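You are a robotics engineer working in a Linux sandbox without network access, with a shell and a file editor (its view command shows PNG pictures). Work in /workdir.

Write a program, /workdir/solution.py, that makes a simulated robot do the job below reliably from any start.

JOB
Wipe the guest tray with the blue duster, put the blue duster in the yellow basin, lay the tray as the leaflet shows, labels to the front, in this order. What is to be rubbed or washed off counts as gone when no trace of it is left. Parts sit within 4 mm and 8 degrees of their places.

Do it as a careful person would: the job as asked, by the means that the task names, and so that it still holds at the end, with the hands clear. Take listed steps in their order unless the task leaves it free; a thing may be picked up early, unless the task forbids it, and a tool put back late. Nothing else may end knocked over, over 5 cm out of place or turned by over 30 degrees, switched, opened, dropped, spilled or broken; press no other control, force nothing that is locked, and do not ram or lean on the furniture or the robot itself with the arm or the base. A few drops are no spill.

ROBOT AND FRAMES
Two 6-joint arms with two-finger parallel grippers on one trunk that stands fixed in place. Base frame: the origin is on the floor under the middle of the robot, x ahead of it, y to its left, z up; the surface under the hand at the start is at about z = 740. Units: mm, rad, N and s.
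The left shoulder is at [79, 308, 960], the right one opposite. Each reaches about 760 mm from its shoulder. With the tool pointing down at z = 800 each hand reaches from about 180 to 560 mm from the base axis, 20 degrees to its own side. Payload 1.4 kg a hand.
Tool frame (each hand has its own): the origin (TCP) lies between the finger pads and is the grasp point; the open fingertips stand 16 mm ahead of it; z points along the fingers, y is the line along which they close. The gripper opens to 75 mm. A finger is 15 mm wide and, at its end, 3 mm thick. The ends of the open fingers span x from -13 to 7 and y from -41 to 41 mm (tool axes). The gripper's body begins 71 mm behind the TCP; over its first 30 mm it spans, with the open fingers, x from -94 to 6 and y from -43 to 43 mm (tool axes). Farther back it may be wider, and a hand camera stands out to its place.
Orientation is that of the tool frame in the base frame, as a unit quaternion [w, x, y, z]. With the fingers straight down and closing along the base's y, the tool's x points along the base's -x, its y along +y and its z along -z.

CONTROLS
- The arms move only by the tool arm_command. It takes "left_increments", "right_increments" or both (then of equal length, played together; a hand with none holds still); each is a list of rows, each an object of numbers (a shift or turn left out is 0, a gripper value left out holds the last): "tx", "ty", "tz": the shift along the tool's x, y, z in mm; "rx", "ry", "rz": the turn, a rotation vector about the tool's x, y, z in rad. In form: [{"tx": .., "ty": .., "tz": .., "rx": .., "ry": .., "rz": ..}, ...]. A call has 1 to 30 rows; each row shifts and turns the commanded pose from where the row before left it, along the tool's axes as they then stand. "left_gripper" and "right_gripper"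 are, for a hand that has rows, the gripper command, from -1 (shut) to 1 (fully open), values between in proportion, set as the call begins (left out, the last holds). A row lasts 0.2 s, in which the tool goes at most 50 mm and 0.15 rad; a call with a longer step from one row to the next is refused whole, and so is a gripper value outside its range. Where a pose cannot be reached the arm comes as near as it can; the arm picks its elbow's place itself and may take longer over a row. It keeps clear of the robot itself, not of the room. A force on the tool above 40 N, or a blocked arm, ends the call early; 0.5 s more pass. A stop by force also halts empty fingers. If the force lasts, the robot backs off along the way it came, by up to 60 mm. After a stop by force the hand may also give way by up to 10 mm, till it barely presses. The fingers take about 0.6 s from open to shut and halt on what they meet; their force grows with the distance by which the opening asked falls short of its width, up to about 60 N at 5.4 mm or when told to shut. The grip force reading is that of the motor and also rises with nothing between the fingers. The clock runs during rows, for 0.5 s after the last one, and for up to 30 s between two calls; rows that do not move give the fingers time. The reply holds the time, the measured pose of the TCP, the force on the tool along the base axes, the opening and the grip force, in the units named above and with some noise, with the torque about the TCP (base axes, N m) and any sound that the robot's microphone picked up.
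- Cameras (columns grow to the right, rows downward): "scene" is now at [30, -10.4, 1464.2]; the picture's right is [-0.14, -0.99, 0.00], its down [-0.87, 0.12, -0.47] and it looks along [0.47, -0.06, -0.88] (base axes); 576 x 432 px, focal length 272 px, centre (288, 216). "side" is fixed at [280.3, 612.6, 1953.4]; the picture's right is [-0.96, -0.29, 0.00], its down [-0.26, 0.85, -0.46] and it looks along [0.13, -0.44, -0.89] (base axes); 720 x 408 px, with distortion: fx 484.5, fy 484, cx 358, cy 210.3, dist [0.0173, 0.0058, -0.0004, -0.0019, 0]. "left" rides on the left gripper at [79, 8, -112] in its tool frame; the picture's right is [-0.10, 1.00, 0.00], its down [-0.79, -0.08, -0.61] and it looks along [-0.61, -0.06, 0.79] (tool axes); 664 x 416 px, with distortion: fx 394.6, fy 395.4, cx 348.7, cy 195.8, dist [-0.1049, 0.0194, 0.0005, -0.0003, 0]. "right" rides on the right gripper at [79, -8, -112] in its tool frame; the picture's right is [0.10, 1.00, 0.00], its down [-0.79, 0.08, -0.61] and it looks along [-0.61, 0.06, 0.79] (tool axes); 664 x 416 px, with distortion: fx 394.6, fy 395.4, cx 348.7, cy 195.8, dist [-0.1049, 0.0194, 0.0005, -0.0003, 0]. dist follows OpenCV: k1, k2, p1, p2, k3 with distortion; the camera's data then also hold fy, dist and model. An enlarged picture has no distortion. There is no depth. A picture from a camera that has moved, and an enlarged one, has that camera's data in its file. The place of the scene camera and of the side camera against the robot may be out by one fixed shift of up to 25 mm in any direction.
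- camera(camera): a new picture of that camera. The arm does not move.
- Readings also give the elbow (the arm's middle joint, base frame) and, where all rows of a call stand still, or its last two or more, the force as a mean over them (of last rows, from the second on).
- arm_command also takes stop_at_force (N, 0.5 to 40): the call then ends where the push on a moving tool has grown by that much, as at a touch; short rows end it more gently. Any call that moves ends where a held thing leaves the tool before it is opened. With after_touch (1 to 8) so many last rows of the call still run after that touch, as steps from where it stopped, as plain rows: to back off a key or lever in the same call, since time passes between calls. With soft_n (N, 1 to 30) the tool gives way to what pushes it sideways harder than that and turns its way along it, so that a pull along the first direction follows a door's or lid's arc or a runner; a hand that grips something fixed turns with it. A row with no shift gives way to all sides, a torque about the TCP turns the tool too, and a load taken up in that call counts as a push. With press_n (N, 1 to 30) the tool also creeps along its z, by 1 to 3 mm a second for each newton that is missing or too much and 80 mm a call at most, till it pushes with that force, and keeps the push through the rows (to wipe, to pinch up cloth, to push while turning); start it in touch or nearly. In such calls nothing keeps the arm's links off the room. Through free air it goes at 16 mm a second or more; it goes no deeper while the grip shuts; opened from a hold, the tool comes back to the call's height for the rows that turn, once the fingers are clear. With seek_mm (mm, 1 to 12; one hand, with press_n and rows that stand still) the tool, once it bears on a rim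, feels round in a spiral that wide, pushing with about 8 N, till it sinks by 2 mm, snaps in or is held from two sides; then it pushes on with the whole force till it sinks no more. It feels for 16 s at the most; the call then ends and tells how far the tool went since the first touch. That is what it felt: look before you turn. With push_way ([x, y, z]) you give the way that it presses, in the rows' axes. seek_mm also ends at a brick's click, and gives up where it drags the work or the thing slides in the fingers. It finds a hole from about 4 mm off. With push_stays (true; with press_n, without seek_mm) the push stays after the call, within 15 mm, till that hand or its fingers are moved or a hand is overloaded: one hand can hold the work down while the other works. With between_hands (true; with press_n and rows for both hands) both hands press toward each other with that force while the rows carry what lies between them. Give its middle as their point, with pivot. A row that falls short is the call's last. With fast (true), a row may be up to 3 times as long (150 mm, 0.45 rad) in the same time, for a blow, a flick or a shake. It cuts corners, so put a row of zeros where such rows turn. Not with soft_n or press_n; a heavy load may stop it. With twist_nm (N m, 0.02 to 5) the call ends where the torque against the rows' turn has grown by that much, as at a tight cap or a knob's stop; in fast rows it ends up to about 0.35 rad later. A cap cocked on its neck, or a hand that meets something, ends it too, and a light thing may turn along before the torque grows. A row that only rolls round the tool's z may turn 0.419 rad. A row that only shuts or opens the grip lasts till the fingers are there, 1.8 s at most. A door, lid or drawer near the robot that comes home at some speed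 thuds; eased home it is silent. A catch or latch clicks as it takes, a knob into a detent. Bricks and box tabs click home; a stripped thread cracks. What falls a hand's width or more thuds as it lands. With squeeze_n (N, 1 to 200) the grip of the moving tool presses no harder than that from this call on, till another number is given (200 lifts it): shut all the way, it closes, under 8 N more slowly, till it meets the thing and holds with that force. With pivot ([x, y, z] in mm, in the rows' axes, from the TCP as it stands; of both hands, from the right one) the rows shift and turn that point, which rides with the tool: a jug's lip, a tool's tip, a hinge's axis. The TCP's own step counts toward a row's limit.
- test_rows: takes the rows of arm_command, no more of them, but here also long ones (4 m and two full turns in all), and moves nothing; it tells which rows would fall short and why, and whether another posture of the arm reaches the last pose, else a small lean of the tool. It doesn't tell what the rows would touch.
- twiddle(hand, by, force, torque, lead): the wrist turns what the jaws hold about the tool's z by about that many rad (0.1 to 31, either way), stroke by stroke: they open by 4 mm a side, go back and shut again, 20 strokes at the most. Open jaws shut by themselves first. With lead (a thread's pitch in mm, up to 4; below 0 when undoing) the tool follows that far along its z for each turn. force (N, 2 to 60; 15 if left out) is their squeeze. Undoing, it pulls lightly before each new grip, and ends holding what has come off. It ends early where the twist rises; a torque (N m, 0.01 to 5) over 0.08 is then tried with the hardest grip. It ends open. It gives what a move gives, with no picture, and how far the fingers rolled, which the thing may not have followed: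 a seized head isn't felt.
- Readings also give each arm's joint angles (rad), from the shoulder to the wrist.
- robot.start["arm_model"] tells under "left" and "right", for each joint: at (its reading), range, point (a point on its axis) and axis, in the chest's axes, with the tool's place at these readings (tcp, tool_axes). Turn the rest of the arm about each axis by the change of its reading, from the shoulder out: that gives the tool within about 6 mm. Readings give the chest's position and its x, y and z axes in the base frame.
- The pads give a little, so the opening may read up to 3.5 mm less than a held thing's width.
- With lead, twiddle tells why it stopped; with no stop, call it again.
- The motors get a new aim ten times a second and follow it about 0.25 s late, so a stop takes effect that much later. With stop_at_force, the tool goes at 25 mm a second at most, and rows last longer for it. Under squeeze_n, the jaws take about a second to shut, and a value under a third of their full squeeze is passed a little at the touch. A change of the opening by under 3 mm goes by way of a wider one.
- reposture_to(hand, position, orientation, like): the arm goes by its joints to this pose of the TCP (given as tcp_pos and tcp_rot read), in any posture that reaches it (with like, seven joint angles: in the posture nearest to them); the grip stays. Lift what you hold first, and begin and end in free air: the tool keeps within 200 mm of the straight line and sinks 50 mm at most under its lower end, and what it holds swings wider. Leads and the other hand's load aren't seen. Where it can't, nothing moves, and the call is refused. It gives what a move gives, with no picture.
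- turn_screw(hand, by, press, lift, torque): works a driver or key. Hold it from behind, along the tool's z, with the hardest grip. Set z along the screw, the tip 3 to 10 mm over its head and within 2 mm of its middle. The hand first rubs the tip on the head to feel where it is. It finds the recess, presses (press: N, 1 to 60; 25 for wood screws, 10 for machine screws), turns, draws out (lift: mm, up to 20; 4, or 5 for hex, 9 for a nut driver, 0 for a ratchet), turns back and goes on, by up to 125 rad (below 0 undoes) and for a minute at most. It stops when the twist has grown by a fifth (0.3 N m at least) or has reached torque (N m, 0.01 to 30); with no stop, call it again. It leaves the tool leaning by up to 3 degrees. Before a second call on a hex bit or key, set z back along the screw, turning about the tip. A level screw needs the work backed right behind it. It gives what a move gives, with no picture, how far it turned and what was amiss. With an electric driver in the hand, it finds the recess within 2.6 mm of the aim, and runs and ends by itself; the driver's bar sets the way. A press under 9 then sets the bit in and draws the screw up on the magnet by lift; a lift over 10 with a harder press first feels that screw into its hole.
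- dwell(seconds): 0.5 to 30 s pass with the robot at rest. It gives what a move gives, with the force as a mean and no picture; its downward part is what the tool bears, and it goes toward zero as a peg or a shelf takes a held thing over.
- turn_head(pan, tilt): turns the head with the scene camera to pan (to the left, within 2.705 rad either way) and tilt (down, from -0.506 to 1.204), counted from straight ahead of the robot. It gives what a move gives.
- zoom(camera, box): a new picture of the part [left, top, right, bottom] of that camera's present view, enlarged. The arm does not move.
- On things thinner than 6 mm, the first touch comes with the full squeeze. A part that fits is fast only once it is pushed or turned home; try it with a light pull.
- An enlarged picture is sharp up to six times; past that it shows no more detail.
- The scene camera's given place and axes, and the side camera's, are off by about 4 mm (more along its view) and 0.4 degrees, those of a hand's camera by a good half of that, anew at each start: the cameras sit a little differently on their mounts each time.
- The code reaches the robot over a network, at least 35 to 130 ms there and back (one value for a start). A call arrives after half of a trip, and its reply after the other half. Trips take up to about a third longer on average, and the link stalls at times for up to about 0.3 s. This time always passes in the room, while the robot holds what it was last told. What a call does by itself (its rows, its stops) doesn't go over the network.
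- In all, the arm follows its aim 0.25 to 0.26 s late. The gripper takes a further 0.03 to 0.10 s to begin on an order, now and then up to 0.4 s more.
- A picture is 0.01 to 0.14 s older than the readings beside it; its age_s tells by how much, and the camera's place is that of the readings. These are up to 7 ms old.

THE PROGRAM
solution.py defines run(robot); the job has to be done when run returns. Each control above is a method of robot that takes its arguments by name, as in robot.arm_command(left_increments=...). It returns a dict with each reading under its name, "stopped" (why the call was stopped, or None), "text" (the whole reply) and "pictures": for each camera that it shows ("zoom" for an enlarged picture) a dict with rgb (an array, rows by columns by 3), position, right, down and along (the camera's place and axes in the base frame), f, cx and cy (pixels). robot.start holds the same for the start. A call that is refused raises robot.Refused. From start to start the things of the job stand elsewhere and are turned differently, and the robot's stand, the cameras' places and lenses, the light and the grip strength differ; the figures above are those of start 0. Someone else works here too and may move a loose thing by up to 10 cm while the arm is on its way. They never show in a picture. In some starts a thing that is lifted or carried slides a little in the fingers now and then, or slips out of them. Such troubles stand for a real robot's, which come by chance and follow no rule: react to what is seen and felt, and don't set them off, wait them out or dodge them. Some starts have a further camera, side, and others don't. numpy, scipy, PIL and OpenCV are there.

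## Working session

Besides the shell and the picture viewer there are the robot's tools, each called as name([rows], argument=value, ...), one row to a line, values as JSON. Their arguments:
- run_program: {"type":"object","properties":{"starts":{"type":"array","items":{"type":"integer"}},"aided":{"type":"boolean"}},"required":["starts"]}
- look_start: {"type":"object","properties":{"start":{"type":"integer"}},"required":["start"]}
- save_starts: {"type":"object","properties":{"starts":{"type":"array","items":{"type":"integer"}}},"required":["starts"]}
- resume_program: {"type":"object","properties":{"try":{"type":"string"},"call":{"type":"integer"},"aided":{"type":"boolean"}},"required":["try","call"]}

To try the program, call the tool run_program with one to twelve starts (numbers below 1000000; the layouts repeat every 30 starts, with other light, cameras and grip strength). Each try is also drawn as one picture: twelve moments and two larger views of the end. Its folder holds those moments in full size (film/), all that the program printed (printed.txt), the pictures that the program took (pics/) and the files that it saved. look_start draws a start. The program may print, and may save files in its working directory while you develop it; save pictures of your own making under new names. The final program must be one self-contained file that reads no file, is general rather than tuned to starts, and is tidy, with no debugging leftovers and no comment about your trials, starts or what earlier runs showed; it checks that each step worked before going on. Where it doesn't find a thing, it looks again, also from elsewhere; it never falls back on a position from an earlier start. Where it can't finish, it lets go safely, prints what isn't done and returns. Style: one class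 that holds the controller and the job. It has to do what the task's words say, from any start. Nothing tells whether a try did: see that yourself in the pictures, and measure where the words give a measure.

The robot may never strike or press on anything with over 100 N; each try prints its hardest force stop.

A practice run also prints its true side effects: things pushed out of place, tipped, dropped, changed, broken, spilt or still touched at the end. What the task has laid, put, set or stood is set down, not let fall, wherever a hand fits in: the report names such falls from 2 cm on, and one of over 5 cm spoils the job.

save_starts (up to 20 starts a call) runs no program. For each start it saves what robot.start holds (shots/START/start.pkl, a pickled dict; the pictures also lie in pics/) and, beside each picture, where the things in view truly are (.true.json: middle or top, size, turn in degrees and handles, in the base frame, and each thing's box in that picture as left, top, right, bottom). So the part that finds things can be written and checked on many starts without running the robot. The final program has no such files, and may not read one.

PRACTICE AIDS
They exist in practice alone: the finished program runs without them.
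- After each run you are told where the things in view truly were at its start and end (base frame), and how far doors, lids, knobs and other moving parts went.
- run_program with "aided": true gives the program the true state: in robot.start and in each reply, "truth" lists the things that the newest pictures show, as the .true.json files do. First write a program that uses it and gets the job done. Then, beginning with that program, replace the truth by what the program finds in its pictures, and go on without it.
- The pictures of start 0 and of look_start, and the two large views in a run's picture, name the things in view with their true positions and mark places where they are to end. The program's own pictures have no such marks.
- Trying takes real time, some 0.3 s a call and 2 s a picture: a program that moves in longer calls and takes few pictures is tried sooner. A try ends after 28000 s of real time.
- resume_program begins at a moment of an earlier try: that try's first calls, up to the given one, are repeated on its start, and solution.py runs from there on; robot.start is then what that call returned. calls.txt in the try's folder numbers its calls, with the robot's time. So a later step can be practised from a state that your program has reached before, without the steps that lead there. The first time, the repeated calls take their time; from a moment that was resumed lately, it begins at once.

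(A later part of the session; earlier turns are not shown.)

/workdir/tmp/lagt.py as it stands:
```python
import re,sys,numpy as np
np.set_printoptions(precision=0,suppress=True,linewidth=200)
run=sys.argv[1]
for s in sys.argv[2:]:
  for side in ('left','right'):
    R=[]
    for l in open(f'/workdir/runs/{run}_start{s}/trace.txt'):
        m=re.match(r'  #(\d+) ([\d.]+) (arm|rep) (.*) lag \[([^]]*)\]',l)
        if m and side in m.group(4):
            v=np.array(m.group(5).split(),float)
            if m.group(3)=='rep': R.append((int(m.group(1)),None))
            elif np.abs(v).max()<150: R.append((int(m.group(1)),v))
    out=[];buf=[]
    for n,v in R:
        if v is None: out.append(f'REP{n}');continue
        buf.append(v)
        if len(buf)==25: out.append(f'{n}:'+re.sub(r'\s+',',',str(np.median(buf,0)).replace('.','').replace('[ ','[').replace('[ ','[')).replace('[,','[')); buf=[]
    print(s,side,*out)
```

run_program(starts=[0,1,2,3,7,10,13,15,16,17,21,25], aided=true)

```text
start 0: the program ran to its end; ended at 1557 s after 900 calls; force stops 0; side effects: none; picture: runs/021_start0/film.png
truly, at the start (base frame, mm): blue duster middle [355.0, -320.0, 750.0]; guest tray middle [428.0, -56.0, 750.0], turned -180.0 degrees; basin top [355.0, -320.0, 744.0], turned -88.0 degrees; teak bottle stand middle [271.0, 322.0, 752.0], turned -88.0 degrees; shampoo miniature middle [295.0, 184.0, 787.0], turned 125.0 degrees; conditioner miniature middle [465.0, 425.0, 787.0], turned 161.0 degrees; shower gel miniature middle [454.0, 223.0, 787.0], turned 105.0 degrees; body lotion miniature middle [421.0, 143.0, 787.0], turned 15.0 degrees; teak carton rack middle [528.0, 350.0, 755.0], turned -91.0 degrees; dental kit carton middle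 [351.0, 398.0, 790.0], turned 139.0 degrees; vanity kit carton middle [539.0, 211.0, 777.0], turned -93.0 degrees; shower cap carton middle [630.0, 130.0, 777.0], turned 21.0 degrees; grey soap dish middle [684.0, 379.0, 749.0], turned -90.0 degrees; wrapped guest soap middle [617.0, 208.0, 751.0], turned 1.0 degrees; teak coaster middle [570.0, -347.0, 748.0], turned 87.0 degrees; tooth glass middle [568.0, -249.0, 783.0], turned 92.0 degrees
truly, at the end (base frame, mm): blue duster middle [362.0, -319.0, 752.0]; guest tray middle [428.0, -56.0, 750.0], turned -180.0 degrees; basin top [355.0, -320.0, 744.0], turned -88.0 degrees; teak bottle stand middle [486.0, -58.0, 756.0], turned 0.0 degrees; shampoo miniature middle [554.0, -58.0, 797.0], turned -171.0 degrees; conditioner miniature middle [509.0, -58.0, 797.0], turned 180.0 degrees; shower gel miniature middle [464.0, -58.0, 797.0], turned 179.0 degrees; body lotion miniature middle [416.0, -57.0, 797.0], turned 180.0 degrees; teak carton rack middle [485.0, -139.0, 759.0], turned -180.0 degrees; dental kit carton middle [544.0, -138.0, 800.0], turned -179.0 degrees; vanity kit carton middle [486.0, -139.0, 787.0], turned -180.0 degrees; shower cap carton middle [425.0, -139.0, 787.0], turned -179.0 degrees; grey soap dish middle [484.0, 21.0, 753.0], turned -179.0 degrees; wrapped guest soap middle [483.0, 20.0, 759.0], turned -179.0 degrees; teak coaster middle [309.0, -11.0, 752.0], turned -75.0 degrees; tooth glass middle [308.0, -108.0, 793.0], turned -88.0 degrees
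marks 72 [ 8. 11. 13. 17. 59.]
marks 0 []
1556 s; tries 91312555213121311
Done: tray wiped, duster in the basin, tray laid.

start 1: the program ran to its end; ended at 1624 s after 908 calls; force stops 0; side effects: none; picture: runs/021_start1/film.png
truly, at the start (base frame, mm): blue duster middle [346.0, -211.0, 750.0]; guest tray middle [386.0, 133.0, 750.0], turned -88.0 degrees; basin top [346.0, -211.0, 744.0], turned -85.0 degrees; teak bottle stand middle [299.0, 577.0, 752.0], turned 85.0 degrees; shampoo miniature middle [693.0, 410.0, 787.0], turned 79.0 degrees; conditioner miniature middle [394.0, 352.0, 787.0], turned 74.0 degrees; shower gel miniature middle [301.0, 411.0, 787.0], turned -9.0 degrees; body lotion miniature middle [412.0, 628.0, 787.0], turned -126.0 degrees; teak carton rack middle [518.0, 478.0, 755.0], turned -87.0 degrees; dental kit carton middle [618.0, 264.0, 790.0], turned -164.0 degrees; vanity kit carton middle [453.0, 510.0, 777.0], turned 146.0 degrees; shower cap carton middle [244.0, 420.0, 777.0], turned 85.0 degrees; grey soap dish middle [614.0, 523.0, 749.0], turned -38.0 degrees; wrapped guest soap middle [515.0, 626.0, 751.0], turned -126.0 degrees; teak coaster middle [529.0, -129.0, 748.0], turned 25.0 degrees; tooth glass middle [442.0, -365.0, 783.0], turned -84.0 degrees
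truly, at the end (base frame, mm): blue duster middle [347.0, -213.0, 753.0]; guest tray middle [386.0, 133.0, 750.0], turned -88.0 degrees; basin top [346.0, -211.0, 744.0], turned -85.0 degrees; teak bottle stand middle [385.0, 192.0, 756.0], turned -88.0 degrees; shampoo miniature middle [383.0, 260.0, 797.0], turned -88.0 degrees; conditioner miniature middle [384.0, 215.0, 797.0], turned -91.0 degrees; shower gel miniature middle [386.0, 168.0, 797.0], turned -87.0 degrees; body lotion miniature middle [388.0, 122.0, 797.0], turned -88.0 degrees; teak carton rack middle [468.0, 194.0, 759.0], turned -88.0 degrees; dental kit carton middle [466.0, 253.0, 800.0], turned -88.0 degrees; vanity kit carton middle [469.0, 194.0, 787.0], turned -88.0 degrees; shower cap carton middle [471.0, 133.0, 787.0], turned -87.0 degrees; grey soap dish middle [308.0, 189.0, 753.0], turned 92.0 degrees; wrapped guest soap middle [308.0, 189.0, 759.0], turned -88.0 degrees; teak coaster middle [439.0, 15.0, 752.0], turned 43.0 degrees; tooth glass middle [440.0, 17.0, 793.0], turned -50.0 degrees
marks 72 [ 9. 11. 13. 16. 60.]
marks 0 []
1608 s; tries 11111112112221191
Not done: laying the back cover

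start 2: the program ran to its end; ended at 897 s after 484 calls; force stops 0; side effects: none; picture: runs/021_start2/film.png
truly, at the start (base frame, mm): blue duster middle [304.0, -242.0, 750.0]; guest tray middle [321.0, 75.0, 750.0], turned 91.0 degrees; basin top [303.0, -243.0, 744.0], turned -92.0 degrees; teak bottle stand middle [295.0, 436.0, 752.0], turned 105.0 degrees; shampoo miniature middle [458.0, 586.0, 787.0], turned 72.0 degrees; conditioner miniature middle [491.0, 406.0, 787.0], turned 124.0 degrees; shower gel miniature middle [544.0, 26.0, 787.0], turned -101.0 degrees; body lotion miniature middle [220.0, 574.0, 787.0], turned 105.0 degrees; teak carton rack middle [660.0, 449.0, 755.0], turned 114.0 degrees; dental kit carton middle [554.0, 498.0, 790.0], turned -106.0 degrees; vanity kit carton middle [483.0, 311.0, 777.0], turned 135.0 degrees; shower cap carton middle [564.0, 360.0, 777.0], turned 107.0 degrees; grey soap dish middle [431.0, 492.0, 749.0], turned 180.0 degrees; wrapped guest soap middle [518.0, 115.0, 751.0], turned -45.0 degrees; teak coaster middle [650.0, -244.0, 748.0], turned -103.0 degrees; tooth glass middle [425.0, -401.0, 783.0], turned -60.0 degrees
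truly, at the end (base frame, mm): blue duster middle [300.0, -242.0, 751.0]; guest tray middle [321.0, 75.0, 750.0], turned 91.0 degrees; basin top [303.0, -243.0, 744.0], turned -92.0 degrees; teak bottle stand middle [320.0, 133.0, 756.0], turned 91.0 degrees; shampoo miniature middle [320.0, 202.0, 797.0], turned -89.0 degrees; conditioner miniature middle [321.0, 156.0, 797.0], turned -89.0 degrees; shower gel miniature middle [321.0, 110.0, 797.0], turned -89.0 degrees; body lotion miniature middle [322.0, 64.0, 797.0], turned -91.0 degrees; teak carton rack middle [660.0, 449.0, 755.0], turned 114.0 degrees; dental kit carton middle [554.0, 498.0, 790.0], turned -106.0 degrees; vanity kit carton middle [483.0, 311.0, 777.0], turned 135.0 degrees; shower cap carton middle [564.0, 360.0, 777.0], turned 107.0 degrees; grey soap dish middle [244.0, 132.0, 753.0], turned 91.0 degrees; wrapped guest soap middle [244.0, 130.0, 759.0], turned -89.0 degrees; teak coaster middle [373.0, -43.0, 752.0], turned -134.0 degrees; tooth glass middle [372.0, -44.0, 793.0], turned -151.0 degrees
marks 72 [ 6. 10. 12. 16. 55.]
marks 0 []
896 s; tries 91111000111111112
Not done: laying the carton rack, laying the vanity kit, laying the shower cap, laying the dental kit

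start 3: the program ran to its end; ended at 1383 s after 838 calls; force stops 0; side effects: none; picture: runs/021_start3/film.png
truly, at the start (base frame, mm): blue duster middle [365.0, -349.0, 750.0]; guest tray middle [416.0, 19.0, 750.0], turned -87.0 degrees; basin top [365.0, -349.0, 744.0], turned -88.0 degrees; teak bottle stand middle [263.0, 324.0, 752.0], turned 81.0 degrees; shampoo miniature middle [587.0, 522.0, 787.0], turned -40.0 degrees; conditioner miniature middle [785.0, 308.0, 787.0], turned 16.0 degrees; shower gel miniature middle [485.0, 303.0, 787.0], turned -78.0 degrees; body lotion miniature middle [285.0, 512.0, 787.0], turned 29.0 degrees; teak carton rack middle [602.0, 308.0, 755.0], turned -88.0 degrees; dental kit carton middle [378.0, 352.0, 790.0], turned -67.0 degrees; vanity kit carton middle [383.0, 253.0, 777.0], turned -69.0 degrees; shower cap carton middle [403.0, 495.0, 777.0], turned -30.0 degrees; grey soap dish middle [783.0, 232.0, 749.0], turned 10.0 degrees; wrapped guest soap middle [606.0, 64.0, 751.0], turned -163.0 degrees; teak coaster middle [511.0, -227.0, 748.0], turned -87.0 degrees; tooth glass middle [609.0, -143.0, 783.0], turned -131.0 degrees
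truly, at the end (base frame, mm): blue duster middle [365.0, -346.0, 753.0]; guest tray middle [416.0, 19.0, 750.0], turned -87.0 degrees; basin top [365.0, -349.0, 744.0], turned -88.0 degrees; teak bottle stand middle [415.0, 77.0, 756.0], turned 92.0 degrees; shampoo miniature middle [412.0, 146.0, 797.0], turned -87.0 degrees; conditioner miniature middle [415.0, 99.0, 797.0], turned -88.0 degrees; shower gel miniature middle [417.0, 54.0, 797.0], turned -89.0 degrees; body lotion miniature middle [418.0, 9.0, 797.0], turned -88.0 degrees; teak carton rack middle [498.0, 81.0, 759.0], turned 93.0 degrees; dental kit carton middle [496.0, 140.0, 800.0], turned -87.0 degrees; vanity kit carton middle [497.0, 82.0, 787.0], turned -87.0 degrees; shower cap carton middle [502.0, 21.0, 787.0], turned -88.0 degrees; grey soap dish middle [339.0, 74.0, 753.0], turned 93.0 degrees; wrapped guest soap middle [339.0, 73.0, 759.0], turned -87.0 degrees; teak coaster middle [472.0, -97.0, 752.0], turned -55.0 degrees; tooth glass middle [380.0, -100.0, 793.0], turned 160.0 degrees
marks 72 [ 7.  9. 11. 13. 54.]
marks 0 []
1382 s; tries 42322222111121312
Done: tray wiped, duster in the basin, tray laid.

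start 7: the program ran to its end; ended at 1468 s after 814 calls; force stops 0; side effects: none; picture: runs/021_start7/film.png
truly, at the start (base frame, mm): blue duster middle [362.0, -384.0, 750.0]; guest tray middle [396.0, -52.0, 750.0], turned -91.0 degrees; basin top [362.0, -384.0, 744.0], turned -94.0 degrees; teak bottle stand middle [260.0, 249.0, 752.0], turned -96.0 degrees; shampoo miniature middle [438.0, 446.0, 787.0], turned -66.0 degrees; conditioner miniature middle [444.0, 208.0, 787.0], turned 90.0 degrees; shower gel miniature middle [381.0, 208.0, 787.0], turned -159.0 degrees; body lotion miniature middle [281.0, 416.0, 787.0], turned -53.0 degrees; teak carton rack middle [518.0, 290.0, 755.0], turned -99.0 degrees; dental kit carton middle [427.0, 295.0, 790.0], turned 57.0 degrees; vanity kit carton middle [562.0, -75.0, 777.0], turned 67.0 degrees; shower cap carton middle [362.0, 297.0, 777.0], turned 149.0 degrees; grey soap dish middle [632.0, 347.0, 749.0], turned -135.0 degrees; wrapped guest soap middle [610.0, 148.0, 751.0], turned -44.0 degrees; teak coaster middle [507.0, -318.0, 748.0], turned -85.0 degrees; tooth glass middle [600.0, -300.0, 783.0], turned 167.0 degrees
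truly, at the end (base frame, mm): blue duster middle [364.0, -389.0, 752.0]; guest tray middle [397.0, -52.0, 750.0], turned -91.0 degrees; basin top [362.0, -384.0, 744.0], turned -94.0 degrees; teak bottle stand middle [399.0, 6.0, 756.0], turned -90.0 degrees; shampoo miniature middle [399.0, 75.0, 797.0], turned -92.0 degrees; conditioner miniature middle [399.0, 29.0, 797.0], turned -90.0 degrees; shower gel miniature middle [399.0, -17.0, 797.0], turned -90.0 degrees; body lotion miniature middle [398.0, -64.0, 797.0], turned -90.0 degrees; teak carton rack middle [483.0, 6.0, 759.0], turned -91.0 degrees; dental kit carton middle [485.0, 65.0, 800.0], turned -91.0 degrees; vanity kit carton middle [484.0, 7.0, 787.0], turned -91.0 degrees; shower cap carton middle [483.0, -55.0, 787.0], turned -91.0 degrees; grey soap dish middle [322.0, 7.0, 753.0], turned 90.0 degrees; wrapped guest soap middle [322.0, 7.0, 759.0], turned -90.0 degrees; teak coaster middle [446.0, -171.0, 752.0], turned -12.0 degrees; tooth glass middle [447.0, -170.0, 793.0], turned 92.0 degrees
marks 72 [ 8. 10. 13. 16. 60.]
marks 0 []
1466 s; tries 31111536212111121
Done: tray wiped, duster in the basin, tray laid.

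start 10: the program ran to its end; ended at 1191 s after 684 calls; force stops 0; side effects: none; picture: runs/021_start10/film.png
truly, at the start (base frame, mm): blue duster middle [333.0, -245.0, 750.0]; guest tray middle [410.0, 50.0, 750.0], turned -90.0 degrees; basin top [333.0, -245.0, 744.0], turned -88.0 degrees; teak bottle stand middle [303.0, 357.0, 752.0], turned -92.0 degrees; shampoo miniature middle [411.0, 582.0, 787.0], turned 135.0 degrees; conditioner miniature middle [373.0, 420.0, 787.0], turned 71.0 degrees; shower gel miniature middle [373.0, 482.0, 787.0], turned 151.0 degrees; body lotion miniature middle [242.0, 189.0, 787.0], turned -100.0 degrees; teak carton rack middle [475.0, 383.0, 755.0], turned -103.0 degrees; dental kit carton middle [582.0, 156.0, 790.0], turned 158.0 degrees; vanity kit carton middle [592.0, 534.0, 777.0], turned -50.0 degrees; shower cap carton middle [385.0, 305.0, 777.0], turned -63.0 degrees; grey soap dish middle [607.0, 394.0, 749.0], turned -5.0 degrees; wrapped guest soap middle [563.0, 287.0, 751.0], turned -117.0 degrees; teak coaster middle [516.0, -194.0, 748.0], turned -92.0 degrees; tooth glass middle [768.0, -332.0, 783.0], turned -14.0 degrees
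truly, at the end (base frame, mm): blue duster middle [330.0, -243.0, 752.0]; guest tray middle [410.0, 50.0, 750.0], turned -90.0 degrees; basin top [333.0, -245.0, 744.0], turned -88.0 degrees; teak bottle stand middle [412.0, 107.0, 756.0], turned -91.0 degrees; shampoo miniature middle [413.0, 176.0, 797.0], turned -92.0 degrees; conditioner miniature middle [413.0, 130.0, 797.0], turned -89.0 degrees; shower gel miniature middle [413.0, 85.0, 797.0], turned -92.0 degrees; body lotion miniature middle [412.0, 39.0, 797.0], turned -92.0 degrees; teak carton rack middle [495.0, 108.0, 759.0], turned 90.0 degrees; dental kit carton middle [495.0, 167.0, 800.0], turned -90.0 degrees; vanity kit carton middle [494.0, 108.0, 787.0], turned -90.0 degrees; shower cap carton middle [495.0, 48.0, 787.0], turned -90.0 degrees; grey soap dish middle [335.0, 108.0, 753.0], turned -90.0 degrees; wrapped guest soap middle [334.0, 108.0, 759.0], turned -91.0 degrees; teak coaster middle [469.0, -58.0, 752.0], turned -153.0 degrees; tooth glass middle [364.0, -69.0, 793.0], turned -11.0 degrees
marks 72 [ 7.  9. 12. 14. 53.]
marks 0 []
1191 s; tries 32112111413111211
Not done: laying the back glass

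start 13: the program ran to its end; ended at 1170 s after 672 calls; force stops 0; side effects: none; picture: runs/021_start13/film.png
truly, at the start (base frame, mm): blue duster middle [354.0, -287.0, 750.0]; guest tray middle [424.0, 60.0, 750.0], turned -93.0 degrees; basin top [354.0, -287.0, 744.0], turned -99.0 degrees; teak bottle stand middle [274.0, 407.0, 752.0], turned -88.0 degrees; shampoo miniature middle [368.0, 364.0, 787.0], turned -52.0 degrees; conditioner miniature middle [430.0, 440.0, 787.0], turned 114.0 degrees; shower gel miniature middle [243.0, 173.0, 787.0], turned 163.0 degrees; body lotion miniature middle [612.0, 357.0, 787.0], turned -178.0 degrees; teak carton rack middle [525.0, 375.0, 755.0], turned -92.0 degrees; dental kit carton middle [632.0, 231.0, 790.0], turned -18.0 degrees; vanity kit carton middle [444.0, 326.0, 777.0], turned 11.0 degrees; shower cap carton middle [363.0, 296.0, 777.0], turned 149.0 degrees; grey soap dish middle [728.0, 326.0, 749.0], turned 113.0 degrees; wrapped guest soap middle [657.0, 510.0, 751.0], turned -144.0 degrees; teak coaster middle [633.0, -293.0, 748.0], turned -139.0 degrees; tooth glass middle [604.0, -386.0, 783.0], turned 167.0 degrees
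truly, at the end (base frame, mm): blue duster middle [354.0, -289.0, 753.0]; guest tray middle [424.0, 60.0, 750.0], turned -93.0 degrees; basin top [354.0, -287.0, 744.0], turned -99.0 degrees; teak bottle stand middle [429.0, 119.0, 756.0], turned 87.0 degrees; shampoo miniature middle [433.0, 187.0, 797.0], turned -92.0 degrees; conditioner miniature middle [431.0, 142.0, 797.0], turned -95.0 degrees; shower gel miniature middle [428.0, 96.0, 797.0], turned -93.0 degrees; body lotion miniature middle [426.0, 50.0, 797.0], turned -94.0 degrees; teak carton rack middle [512.0, 114.0, 759.0], turned 87.0 degrees; dental kit carton middle [516.0, 173.0, 800.0], turned -93.0 degrees; vanity kit carton middle [512.0, 114.0, 787.0], turned -93.0 degrees; shower cap carton middle [509.0, 54.0, 787.0], turned -93.0 degrees; grey soap dish middle [352.0, 124.0, 753.0], turned -94.0 degrees; wrapped guest soap middle [352.0, 123.0, 759.0], turned -94.0 degrees; teak coaster middle [468.0, -63.0, 752.0], turned -126.0 degrees; tooth glass middle [372.0, -55.0, 793.0], turned 178.0 degrees
marks 72 [ 7.  9. 11. 14. 51.]
marks 0 []
1168 s; tries 11221111211122111
Done: tray wiped, duster in the basin, tray laid.

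start 15: the program ran to its end; ended at 1146 s after 621 calls; force stops 0; side effects: none; picture: runs/021_start15/film.png
truly, at the start (base frame, mm): blue duster middle [418.0, -326.0, 750.0]; guest tray middle [426.0, -15.0, 750.0], turned -89.0 degrees; basin top [418.0, -327.0, 744.0], turned -86.0 degrees; teak bottle stand middle [339.0, 316.0, 752.0], turned 105.0 degrees; shampoo miniature middle [492.0, 310.0, 787.0], turned -180.0 degrees; conditioner miniature middle [531.0, 489.0, 787.0], turned 61.0 degrees; shower gel miniature middle [654.0, 130.0, 787.0], turned -143.0 degrees; body lotion miniature middle [592.0, 493.0, 787.0], turned -3.0 degrees; teak carton rack middle [564.0, 278.0, 755.0], turned 96.0 degrees; dental kit carton middle [745.0, 252.0, 790.0], turned 147.0 degrees; vanity kit carton middle [430.0, 309.0, 777.0], turned -153.0 degrees; shower cap carton middle [443.0, 214.0, 777.0], turned -157.0 degrees; grey soap dish middle [651.0, 389.0, 749.0], turned -96.0 degrees; wrapped guest soap middle [445.0, 393.0, 751.0], turned 91.0 degrees; teak coaster middle [647.0, -185.0, 748.0], turned -74.0 degrees; tooth glass middle [660.0, -37.0, 783.0], turned 12.0 degrees
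truly, at the end (base frame, mm): blue duster middle [418.0, -322.0, 758.0]; guest tray middle [426.0, -15.0, 750.0], turned -89.0 degrees; basin top [418.0, -327.0, 744.0], turned -86.0 degrees; teak bottle stand middle [427.0, 44.0, 756.0], turned -88.0 degrees; shampoo miniature middle [425.0, 113.0, 797.0], turned -89.0 degrees; conditioner miniature middle [426.0, 66.0, 797.0], turned -90.0 degrees; shower gel miniature middle [428.0, 21.0, 797.0], turned -91.0 degrees; body lotion miniature middle [430.0, -25.0, 797.0], turned -89.0 degrees; teak carton rack middle [509.0, 45.0, 759.0], turned 91.0 degrees; dental kit carton middle [508.0, 104.0, 800.0], turned -89.0 degrees; vanity kit carton middle [509.0, 44.0, 787.0], turned -88.0 degrees; shower cap carton middle [510.0, -14.0, 787.0], turned -89.0 degrees; grey soap dish middle [349.0, 42.0, 753.0], turned -90.0 degrees; wrapped guest soap middle [350.0, 43.0, 759.0], turned -90.0 degrees; teak coaster middle [478.0, -133.0, 752.0], turned -104.0 degrees; tooth glass middle [383.0, -135.0, 793.0], turned -61.0 degrees
marks 72 [ 7. 10. 13. 16. 53.]
marks 0 []
1145 s; tries 22111122121112129
Not done: laying the front cover

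start 16: the program ran to its end; ended at 1526 s after 898 calls; force stops 0; side effects: none; picture: runs/021_start16/film.png
truly, at the start (base frame, mm): blue duster middle [307.0, -230.0, 750.0]; guest tray middle [370.0, 76.0, 750.0], turned -90.0 degrees; basin top [306.0, -230.0, 744.0], turned -80.0 degrees; teak bottle stand middle [230.0, 469.0, 752.0], turned -95.0 degrees; shampoo miniature middle [303.0, 297.0, 787.0], turned -42.0 degrees; conditioner miniature middle [386.0, 638.0, 787.0], turned 96.0 degrees; shower gel miniature middle [381.0, 413.0, 787.0], turned 84.0 degrees; body lotion miniature middle [496.0, 365.0, 787.0], turned 14.0 degrees; teak carton rack middle [684.0, 381.0, 755.0], turned -162.0 degrees; dental kit carton middle [555.0, 243.0, 790.0], turned -7.0 degrees; vanity kit carton middle [304.0, 390.0, 777.0], turned 68.0 degrees; shower cap carton middle [238.0, 630.0, 777.0], turned 138.0 degrees; grey soap dish middle [501.0, 466.0, 749.0], turned -115.0 degrees; wrapped guest soap middle [501.0, 606.0, 751.0], turned 177.0 degrees; teak coaster middle [721.0, -202.0, 748.0], turned 129.0 degrees; tooth glass middle [513.0, -307.0, 783.0], turned -56.0 degrees
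truly, at the end (base frame, mm): blue duster middle [307.0, -233.0, 753.0]; guest tray middle [370.0, 76.0, 750.0], turned -90.0 degrees; basin top [306.0, -230.0, 744.0], turned -80.0 degrees; teak bottle stand middle [371.0, 133.0, 756.0], turned 90.0 degrees; shampoo miniature middle [371.0, 202.0, 797.0], turned -90.0 degrees; conditioner miniature middle [371.0, 156.0, 797.0], turned -90.0 degrees; shower gel miniature middle [371.0, 111.0, 797.0], turned -94.0 degrees; body lotion miniature middle [371.0, 65.0, 797.0], turned -92.0 degrees; teak carton rack middle [453.0, 137.0, 759.0], turned 89.0 degrees; dental kit carton middle [455.0, 196.0, 800.0], turned -91.0 degrees; vanity kit carton middle [221.0, 503.0, 777.0], turned -135.0 degrees; shower cap carton middle [453.0, 78.0, 787.0], turned -91.0 degrees; grey soap dish middle [294.0, 135.0, 753.0], turned 90.0 degrees; wrapped guest soap middle [295.0, 134.0, 759.0], turned -90.0 degrees; teak coaster middle [327.0, -44.0, 752.0], turned 83.0 degrees; tooth glass middle [420.0, -40.0, 793.0], turned -52.0 degrees
marks 72 [ 7.  9. 12. 15. 54.]
marks 0 []
1524 s; tries 41111992112121211
Not done: laying the vanity kit, laying the shower cap

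start 17: the program ran to its end; ended at 1518 s after 888 calls; force stops 0; side effects: none; picture: runs/021_start17/film.png
truly, at the start (base frame, mm): blue duster middle [356.0, -206.0, 750.0]; guest tray middle [388.0, 107.0, 750.0], turned -94.0 degrees; basin top [355.0, -207.0, 744.0], turned -77.0 degrees; teak bottle stand middle [291.0, 439.0, 752.0], turned -78.0 degrees; shampoo miniature middle [488.0, 614.0, 787.0], turned -119.0 degrees; conditioner miniature middle [421.0, 597.0, 787.0], turned -59.0 degrees; shower gel miniature middle [383.0, 382.0, 787.0], turned 85.0 degrees; body lotion miniature middle [296.0, 595.0, 787.0], turned -166.0 degrees; teak carton rack middle [482.0, 459.0, 755.0], turned -89.0 degrees; dental kit carton middle [589.0, 290.0, 790.0], turned 118.0 degrees; vanity kit carton middle [377.0, 517.0, 777.0], turned 142.0 degrees; shower cap carton middle [624.0, 537.0, 777.0], turned 169.0 degrees; grey soap dish middle [597.0, 444.0, 749.0], turned 130.0 degrees; wrapped guest soap middle [741.0, 482.0, 751.0], turned 100.0 degrees; teak coaster middle [596.0, -61.0, 748.0], turned -161.0 degrees; tooth glass middle [584.0, 46.0, 783.0], turned -139.0 degrees
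truly, at the end (base frame, mm): blue duster middle [359.0, -206.0, 754.0]; guest tray middle [388.0, 107.0, 750.0], turned -94.0 degrees; basin top [355.0, -207.0, 744.0], turned -77.0 degrees; teak bottle stand middle [394.0, 165.0, 756.0], turned 85.0 degrees; shampoo miniature middle [400.0, 233.0, 797.0], turned -96.0 degrees; conditioner miniature middle [396.0, 189.0, 797.0], turned -94.0 degrees; shower gel miniature middle [393.0, 142.0, 797.0], turned -100.0 degrees; body lotion miniature middle [389.0, 97.0, 797.0], turned -93.0 degrees; teak carton rack middle [478.0, 160.0, 759.0], turned 86.0 degrees; dental kit carton middle [481.0, 220.0, 800.0], turned -94.0 degrees; vanity kit carton middle [477.0, 161.0, 787.0], turned -94.0 degrees; shower cap carton middle [473.0, 100.0, 787.0], turned -94.0 degrees; grey soap dish middle [316.0, 171.0, 753.0], turned 85.0 degrees; wrapped guest soap middle [317.0, 170.0, 759.0], turned -96.0 degrees; teak coaster middle [429.0, -14.0, 752.0], turned -150.0 degrees; tooth glass middle [335.0, -8.0, 793.0], turned -145.0 degrees
marks 72 [ 7.  8. 10. 13. 47.]
marks 0 []
1517 s; tries 23213452212421311
Done: tray wiped, duster in the basin, tray laid.

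start 21: the program ran to its end; ended at 1249 s after 713 calls; force stops 0; side effects: none; picture: runs/021_start21/film.png
truly, at the start (base frame, mm): blue duster middle [355.0, -203.0, 750.0]; guest tray middle [406.0, 154.0, 750.0], turned -90.0 degrees; basin top [355.0, -203.0, 744.0], turned -102.0 degrees; teak bottle stand middle [313.0, 494.0, 752.0], turned -104.0 degrees; shampoo miniature middle [579.0, 96.0, 787.0], turned 21.0 degrees; conditioner miniature middle [400.0, 553.0, 787.0], turned 73.0 degrees; shower gel miniature middle [242.0, 346.0, 787.0], turned -7.0 degrees; body lotion miniature middle [618.0, 562.0, 787.0], turned 113.0 degrees; teak carton rack middle [469.0, 629.0, 755.0], turned -86.0 degrees; dental kit carton middle [602.0, 649.0, 790.0], turned -2.0 degrees; vanity kit carton middle [315.0, 674.0, 777.0], turned 108.0 degrees; shower cap carton middle [414.0, 421.0, 777.0], turned 85.0 degrees; grey soap dish middle [587.0, 445.0, 749.0], turned -110.0 degrees; wrapped guest soap middle [716.0, 490.0, 751.0], turned -60.0 degrees; teak coaster middle [604.0, -13.0, 748.0], turned -149.0 degrees; tooth glass middle [593.0, -123.0, 783.0], turned 20.0 degrees
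truly, at the end (base frame, mm): blue duster middle [355.0, -206.0, 753.0]; guest tray middle [406.0, 154.0, 750.0], turned -90.0 degrees; basin top [355.0, -203.0, 744.0], turned -102.0 degrees; teak bottle stand middle [408.0, 213.0, 756.0], turned 90.0 degrees; shampoo miniature middle [408.0, 282.0, 797.0], turned -92.0 degrees; conditioner miniature middle [409.0, 235.0, 797.0], turned -91.0 degrees; shower gel miniature middle [409.0, 190.0, 797.0], turned -89.0 degrees; body lotion miniature middle [407.0, 144.0, 797.0], turned -93.0 degrees; teak carton rack middle [490.0, 212.0, 759.0], turned 89.0 degrees; dental kit carton middle [491.0, 272.0, 800.0], turned -90.0 degrees; vanity kit carton middle [491.0, 211.0, 787.0], turned -90.0 degrees; shower cap carton middle [490.0, 152.0, 787.0], turned -90.0 degrees; grey soap dish middle [330.0, 212.0, 753.0], turned 90.0 degrees; wrapped guest soap middle [330.0, 213.0, 759.0], turned -90.0 degrees; teak coaster middle [456.0, 36.0, 752.0], turned -88.0 degrees; tooth glass middle [456.0, 34.0, 793.0], turned 170.0 degrees
marks 72 [ 9. 11. 14. 18. 60.]
marks 0 []
1248 s; tries 21213111211221111
Done: tray wiped, duster in the basin, tray laid.

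start 25: the program ran to its end; ended at 1246 s after 731 calls; force stops 0; side effects: none; picture: runs/021_start25/film.png
truly, at the start (base frame, mm): blue duster middle [344.0, -298.0, 750.0]; guest tray middle [411.0, 45.0, 750.0], turned -90.0 degrees; basin top [344.0, -298.0, 744.0], turned -86.0 degrees; teak bottle stand middle [270.0, 367.0, 752.0], turned -90.0 degrees; shampoo miniature middle [384.0, 353.0, 787.0], turned 108.0 degrees; conditioner miniature middle [411.0, 541.0, 787.0], turned -159.0 degrees; shower gel miniature middle [631.0, 439.0, 787.0], turned 6.0 degrees; body lotion miniature middle [597.0, 115.0, 787.0], turned -116.0 degrees; teak carton rack middle [593.0, 567.0, 755.0], turned 5.0 degrees; dental kit carton middle [434.0, 268.0, 790.0], turned -166.0 degrees; vanity kit carton middle [457.0, 333.0, 777.0], turned 84.0 degrees; shower cap carton middle [445.0, 421.0, 777.0], turned 103.0 degrees; grey soap dish middle [755.0, 353.0, 749.0], turned -18.0 degrees; wrapped guest soap middle [567.0, 284.0, 751.0], turned 156.0 degrees; teak coaster middle [541.0, -196.0, 748.0], turned -149.0 degrees; tooth glass middle [603.0, -29.0, 783.0], turned -23.0 degrees
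truly, at the end (base frame, mm): blue duster middle [346.0, -299.0, 753.0]; guest tray middle [411.0, 45.0, 750.0], turned -90.0 degrees; basin top [344.0, -298.0, 744.0], turned -86.0 degrees; teak bottle stand middle [411.0, 103.0, 756.0], turned -90.0 degrees; shampoo miniature middle [412.0, 173.0, 797.0], turned -91.0 degrees; conditioner miniature middle [412.0, 127.0, 797.0], turned -90.0 degrees; shower gel miniature middle [412.0, 81.0, 797.0], turned -91.0 degrees; body lotion miniature middle [410.0, 35.0, 797.0], turned -92.0 degrees; teak carton rack middle [496.0, 102.0, 759.0], turned -90.0 degrees; dental kit carton middle [496.0, 163.0, 800.0], turned -90.0 degrees; vanity kit carton middle [496.0, 103.0, 787.0], turned -90.0 degrees; shower cap carton middle [497.0, 43.0, 787.0], turned -90.0 degrees; grey soap dish middle [335.0, 103.0, 753.0], turned -90.0 degrees; wrapped guest soap middle [337.0, 103.0, 759.0], turned -91.0 degrees; teak coaster middle [462.0, -74.0, 752.0], turned -133.0 degrees; tooth glass middle [366.0, -73.0, 793.0], turned 126.0 degrees
marks 72 [ 8. 10. 13. 17. 58.]
marks 0 []
1244 s; tries 12411122122321391
Not done: laying the back cover
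```

```bash
cd /workdir; python3 tmp/lagt.py 021 0 1 2 | tail -12; for s in 0 2; do echo "=== $s"; python3 tmp/tr.py 021 $s | cut -c1-260; done
```

```text
0 left REP1 REP112 REP155 174:[1,9,3,-7,-2,0] REP193 225:[0,-3,-4,-1,3,-1] REP279 REP319 333:[-2,12,0,-9,4,-2] REP364 REP559 581:[1,11,0,-6,0,1] REP612 626:[1,6,-4,-2,0,0] REP678 REP711 729:[0,10,-1,-4,-1,0] REP795 REP845 855:[1,7,-4,-8,0,0]
0 right REP3 REP21 84:[1,24,-2,-10,4,6] REP134 REP232 239:[2,9,4,-8,0,2] REP295 311:[-1,8,-1,-1,0,2] REP338 REP379 386:[1,11,2,-6,-1,1] REP421 442:[1,8,7,-10,-1,1] REP464 REP505 509:[0,11,5,-9,0,-2] 544:[1,-4,0,-3,0,0] REP607 REP633 664:[-1,3,-3,-10,-2,0] REP742 764:[0,0,-4,-3,-1,0] REP824 833:[-3,9,-8,4,-1,0] REP869
1 left REP1 REP73 123:[-2,3,18,-21,-2,1] REP168 208:[0,12,-2,-5,-2,0] REP274 304:[0,12,2,-9,-2,2] REP352 360:[1,11,1,-8,2,1] 403:[4,3,1,-5,0,2] 440:[5,6,4,-6,-2,-1] REP480 488:[2,-5,4,-17,-19,-3] 526:[-2,-2,4,-15,-4,1] REP565 REP648 652:[0,-2,3,-7,4,3] REP662 REP679 REP688 REP708 REP722 REP737 REP749 REP769 776:[-2,14,-11,-7,-3,5] REP783 REP798 REP810
1 right REP3 REP20 REP139 143:[4,15,2,-6,-1,1] REP220 247:[-1,12,0,-7,-2,0] REP534 556:[0,1,-5,-2,-4,2] REP605 REP656 658:[1,5,1,-3,7,0] REP669 REP684 REP716 REP729 REP742 REP777 REP790 REP803 REP818 821:[-3,12,-7,-4,6,6]
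2 left REP1 REP111 153:[1,7,-2,-3,-4,1] REP196 REP220 246:[0,-1,0,-5,-3,-1] REP280 319:[-1,2,-3,-10,-2,-1] REP343
2 right REP3 REP23 66:[3,25,2,-10,4,-4] REP160 169:[7,24,-1,-15,-2,24] REP250 264:[0,10,-3,-2,0,0] REP362 383:[-1,-6,-1,-5,-1,0] REP420 437:[-2,3,-2,-4,1,0]
=== 0
S T[> )] P[aside] S 
109 CARTON RACK: T[aside L c4.9 w40 op64/60 tilt0] P[aside] NOT[172.5 -83.2 0 ] due [-173.5 81 ] 75.7v025 
137 CARTON RACK: T[lay R c1.4 w40 op64/46 tilt0] P[lay] OK[ 1.3 -0.1 0 ] due [-1.3 0.1] 0.2v031 
172 BOTTLE STAND: T[lay L c2.4 w52 op75/72 tilt20] P[lay] OK[-0 0.4 0 ] due [ 0 -0.4] 0.0v037 
207 SOAP DISH: T[lay L c6.9 w4 op28/24 tilt45] F(soap dishv039) sxv039 Txv039 
217 SOAP DISH: S T[lay L c4.6 w4 op28/24 tilt30] P[lay] NOT[-1.8 -3.6 0 ] due [1.8 3.6] 0.9v046 
256 SOAP DISH: T[lay L c2.9 w4 op28/24 tilt5] P[lay] OK[ 0.5 -0.3 0 ] due [-0.5 0.3] 0.1v051 
284 BACK COASTER: T[lay R c1.2 w60 op75/75 tilt0] P[lay] OK[ 0 -0.5 0 ] due [-0 0.5] 2.6v057 
316 FRONT COASTER: T[lay R c1.2 w60 op75/75 tilt0] P[lay] OK[0.1 0.2 0 ] due [-0.1 -0.2] 1.4v063 S 
350 VANITY KIT: T[aside L c3.1 w22 op46/42 tilt5] P[aside] NOT[ 96.2 -157.1 -5 ] due [-99.2 154.8] 29.5v068 
376 VANITY KIT: T[lay R c0.0 w22 op46/42 tilt5] P[lay] E OK[-0.3 -0.1 0 ] due [-1 -0.2] 1.8v075 
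425 SHOWER CAP: V T[aside L c5.0 w22 op46/42 tilt40] P[aside] NOT[ 36.8 -155.1 -5 ] due [-39.3 155.5] 105.2v080 
457 SHOWER CAP: T[lay R c0.0 w22 op46/42 tilt0] P[lay] E OK[-1.5 0.6 0 ] due [ 0.6 -0.1] 0.1v088 
507 DENTAL KIT: T[aside L c4.1 w22 op46/42 tilt0] P[aside] NOT[ 277.3 -263.7 -9 ] due [-280.1 261.4] 59.7v092 
533 DENTAL KIT: T[lay R c1.1 w22 op46/42 tilt20] P[lay] ixv096 ex P[aside] 
572 CARTON RACK: T[aside R c3.1 w22 op46/42 tilt0] F(vanity kitv100) sxv100 Txv100 NOT[ 0.5 23.7 -0 ] due [ -0.2 -23.7] 0.1v100 
584 CARTON RACK: T[aside R c3.0 w22 op46/42 tilt0] Txv102 NOT[ 1 24 -0.] due [ -0.6 -24 ] 0.1v102 
596 CARTON RACK: S F(carton rackv103) F(shower capv103) OK[ 0.6 0.5 -0 ] due [-0.6 -0.5] 0.4v103 
605 VANITY KIT: V OK[-1.1 -1.9 0 ] due [0.1 1.9] 0.6v104 
614 SHOWER CAP: V OK[-0.3 -1.5 0 ] due [-0.9 2.1] 0.7v105 
621 DENTAL KIT: T[lay R c1.1 w22 op46/42 tilt20] P[lay] ixv109 ex P[aside] 
658 CARTON RACK: T[aside R c3.1 w22 op46/42 tilt0] Txv113 NOT[-7.5 23.9 -0 ] due [ 7.8 -23.8] 0.1v113 
672 CARTON RACK: S F(carton rackv114) F(vanity kitv114) F(shower capv114) OK[ 0.6 0.5 -0 ] due [-0.6 -0.5] 0.4v114 
684 VANITY KIT: V OK[-1.1 -1.9 0 ] due [0.2 2.1] 0.8v115 
693 SHOWER CAP: V OK[-0.2 -1.5 0 ] due [-1 2.2] 0.4v116 
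700 DENTAL KIT: T[lay R c1.0 w22 op46/42 tilt20] P[lay] ixv120 ex P[aside] 
735 CARTON RACK: T[aside R c3.1 w22 op46/42 tilt0] Txv124 NOT[-7.6 23.8 -0 ] due [ 7.9 -23.7] 0.1v124 
749 CARTON RACK: S F(carton rackv125) F(vanity kitv125) F(shower capv125) OK[ 0.5 0.4 -0 ] due [-0.5 -0.4] 0.4v125 
761 VANITY KIT: V OK[-1.2 -2.2 0 ] due [0.3 2.4] 0.7v126 
770 SHOWER CAP: V OK[-0.3 -1.5 0 ] due [-0.9 2.3] 0.4v127 
777 DENTAL KIT: T[lay R c1.0 w22 op46/42 tilt20] P[lay] E OK[-0.1 -0.4 0 ] due [-1 1.7] 0.6v137 S 
849 CONDITIONER: V T[lay L c1.7 w35 op59/55 tilt30] P[lay] E OK[-1.1 1.3 -0 ] due [ 0.9 -2.1] 0.1v146 
898 SHOWER GEL: V T[lay L c1.7 w35 op59/55 tilt30] P[lay] E OK[-1.7 0.7 0 ] due [ 2 -0.6] 0.1v153 
940 CONDITIONER: T[lay R c1.7 w24 op48/44 tilt25] Txv154 OK[-1.5 0.3 -0 ] due [ 2 -1.2] 0.0v154 
950 SHAMPOO: V T[aside L c5.9 w35 op59/55 tilt0] P[aside] NOT[ 244.1 -179.7 -9 ] due [-243.7 178.4] 33.8v159 
981 SHAMPOO: V T[lay R c2.5 w24 op48/44 tilt30] P[lay] E NOT[-3.1 -1.5 0 ] due [3.3 0.3] 0.1v167 
1035 SHAMPOO: T[lay R c2.5 w24 op48/44 tilt30] P[lay] OK[-0.4 -0.8 0 ] due [ 1.2 -0.1] 0.0v172 
1069 BODY LOTION: T[lay L c1.4 w35 op59/55 tilt15] P[lay] E OK[ 1 -0.3 -0 ] due [-0.2 0.3] 0.2v179 S 
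1113 SOAP: T[aside L c6.3 w38 op62/58 tilt25] P[aside] NOT[ 184.7 -133.5 -8 ] due [-187.7 130.5] 134.3v184 
1137 SOAP: T[lay L c2.5 w58 op75/64 tilt15] P[lay] OK[ 1.6 -1.1 -0 ] due [-2.2 0.2] 0.3v190 
1169 BACK GLASS: T[lay R c0.1 w53 op75/73 tilt5] P[lay] E OK[ 0.6 1.4 -0 ] due [-1.7 -1.6] 0.1v197 
1214 FRONT GLASS: T[lay R c5.7 w53 op75/73 tilt55] P[lay] E NOT[-0.6 -4 0 ] due [-0 3.] 1.5v204 
1258 FRONT GLASS: T[lay L c0.0 w53 op75/73 tilt0] Txv205 NOT[-2.1 1.4 -0 ] due [ 4.1 -4.1] 1.5v205 
1268 FRONT COASTER: T[draw L c5.5 w60 op75/75 tilt30] OK[-0.6 0.8 0 ] due [ 0.6 -0.8] 0.2v208 S 
1290 BACK COVER: T[lay R c0.6 w59 op75/75 tilt0] P[lay] E OK[0.1 0.6 0 ] due [-1.7 -1.9] 0.2v215 
1325 FRONT GLASS: T[lay L c0.0 w53 op75/73 tilt0] P[lay] E OK[ 0.4 1.1 -0 ] due [-0.3 -0.7] 3.2v222 
1366 FRONT COVER: T[lay R c1.6 w59 op75/75 tilt30] P[lay] E OK[-0.9 0.5 0 ] due [ 0.6 -1.2] 0.2v228 S
=== 2
S T[> )] P[aside] S 
103 CARTON RACK: T[aside L c14.3 w40 op64/60 tilt51] Txv022 NOT[-312.1 261.1 -4 ] due [255.2 317 ] 23.2v022 
117 CARTON RACK: V NOT[-312 261.2 -4 ] due [255.2 316.9] 23.2v023 
124 CARTON RACK: V NOT[-312 261.2 -4 ] due [255.3 316.8] 23.2v024 
131 CARTON RACK: V NOT[-311.8 261.1 -4 ] due [255.2 316.6] 23.2v025 
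138 BOTTLE STAND: T[lay L c0.6 w52 op75/72 tilt0] P[lay] OK[-0.4 0 0 ] due [0 0.4] 0.1v031 
167 SOAP DISH: T[lay L c1.7 w58 op75/70 tilt10] P[lay] OK[-0.9 0.2 0 ] due [0.2 0.9] 0.0v037 
195 BACK COASTER: T[lay R c3.4 w60 op75/75 tilt30] P[lay] OK[ 0.3 -0.1 0 ] due [-0.1 -0.3] 0.9v043 
226 FRONT COASTER: T[lay R c1.2 w60 op75/75 tilt0] P[lay] OK[0.1 0 0 ] due [ 0 -0.1] 0.6v049 
257 CARTON RACK: V NOT[-311.7 261.2 -4 ] due [255.3 316.6] 23.1v050 
267 CARTON RACK: V NOT[-311.6 261.1 -4 ] due [255.2 316.4] 23.1v051 
274 CARTON RACK: V NOT[-311.5 261 -4 ] due [255.1 316.3] 23.0v052 
281 CARTON RACK: V NOT[-311.3 261 -4 ] due [255.1 316.2] 23.1v053 
288 CARTON RACK: V NOT[-311.3 261 -4 ] due [255.1 316.1] 23.0v054 S 
299 CONDITIONER: V T[lay L c0.0 w35 op59/55 tilt0] P[lay] E OK[0.7 1 0 ] due [0.3 0.1] 0.1v063 
350 SHOWER GEL: T[lay R c1.7 w35 op59/55 tilt30] P[lay] E OK[-0.1 0.7 0 ] due [-0.5 0.5] 0.3v070 
403 SHAMPOO: T[lay L c0.1 w35 op59/55 tilt10] P[lay] E OK[1.7 0.9 0 ] due [-0.5 -0.6] 0.8v077 
451 BODY LOTION: V T[lay L c0.0 w35 op59/55 tilt0] P[lay] E OK[0.8 0.5 0 ] due [-0.9 0.4] 0.0v085 S 
506 SOAP: T[lay L c2.3 w38 op62/58 tilt10] P[lay] OK[ 1.9 -0.1 0 ] due [-0.4 -0.9] 0.1v092 
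539 BACK GLASS: T[lay R c0.0 w53 op75/73 tilt0] P[lay] E OK[ 1 -0 -0.] due [ 0.7 -1.1] 2.7v099 
586 FRONT GLASS: T[lay R c0.2 w53 op75/73 tilt10] P[lay] E OK[ 0.5 0.4 -0 ] due [ 0.6 -1.1] 0.2v105 S 
623 BACK COVER: T[lay R c0.9 w59 op75/75 tilt15] P[lay] E OK[ 0.2 -0.4 0 ] due [-0 -1.9] 0.1v112 
657 FRONT COVER: T[aside R c12.4 w59 op75/75 tilt55] P[aside] NOT[355.4 107.6 -82.2] due [ 115 -354.9] 1.3v116 
680 FRONT COVER: T[lay R c0.6 w59 op75/75 tilt0] P[lay] E OK[ 0.6 -0.7 0 ] due [-0.2 -1.6] 0.0v122 S
```

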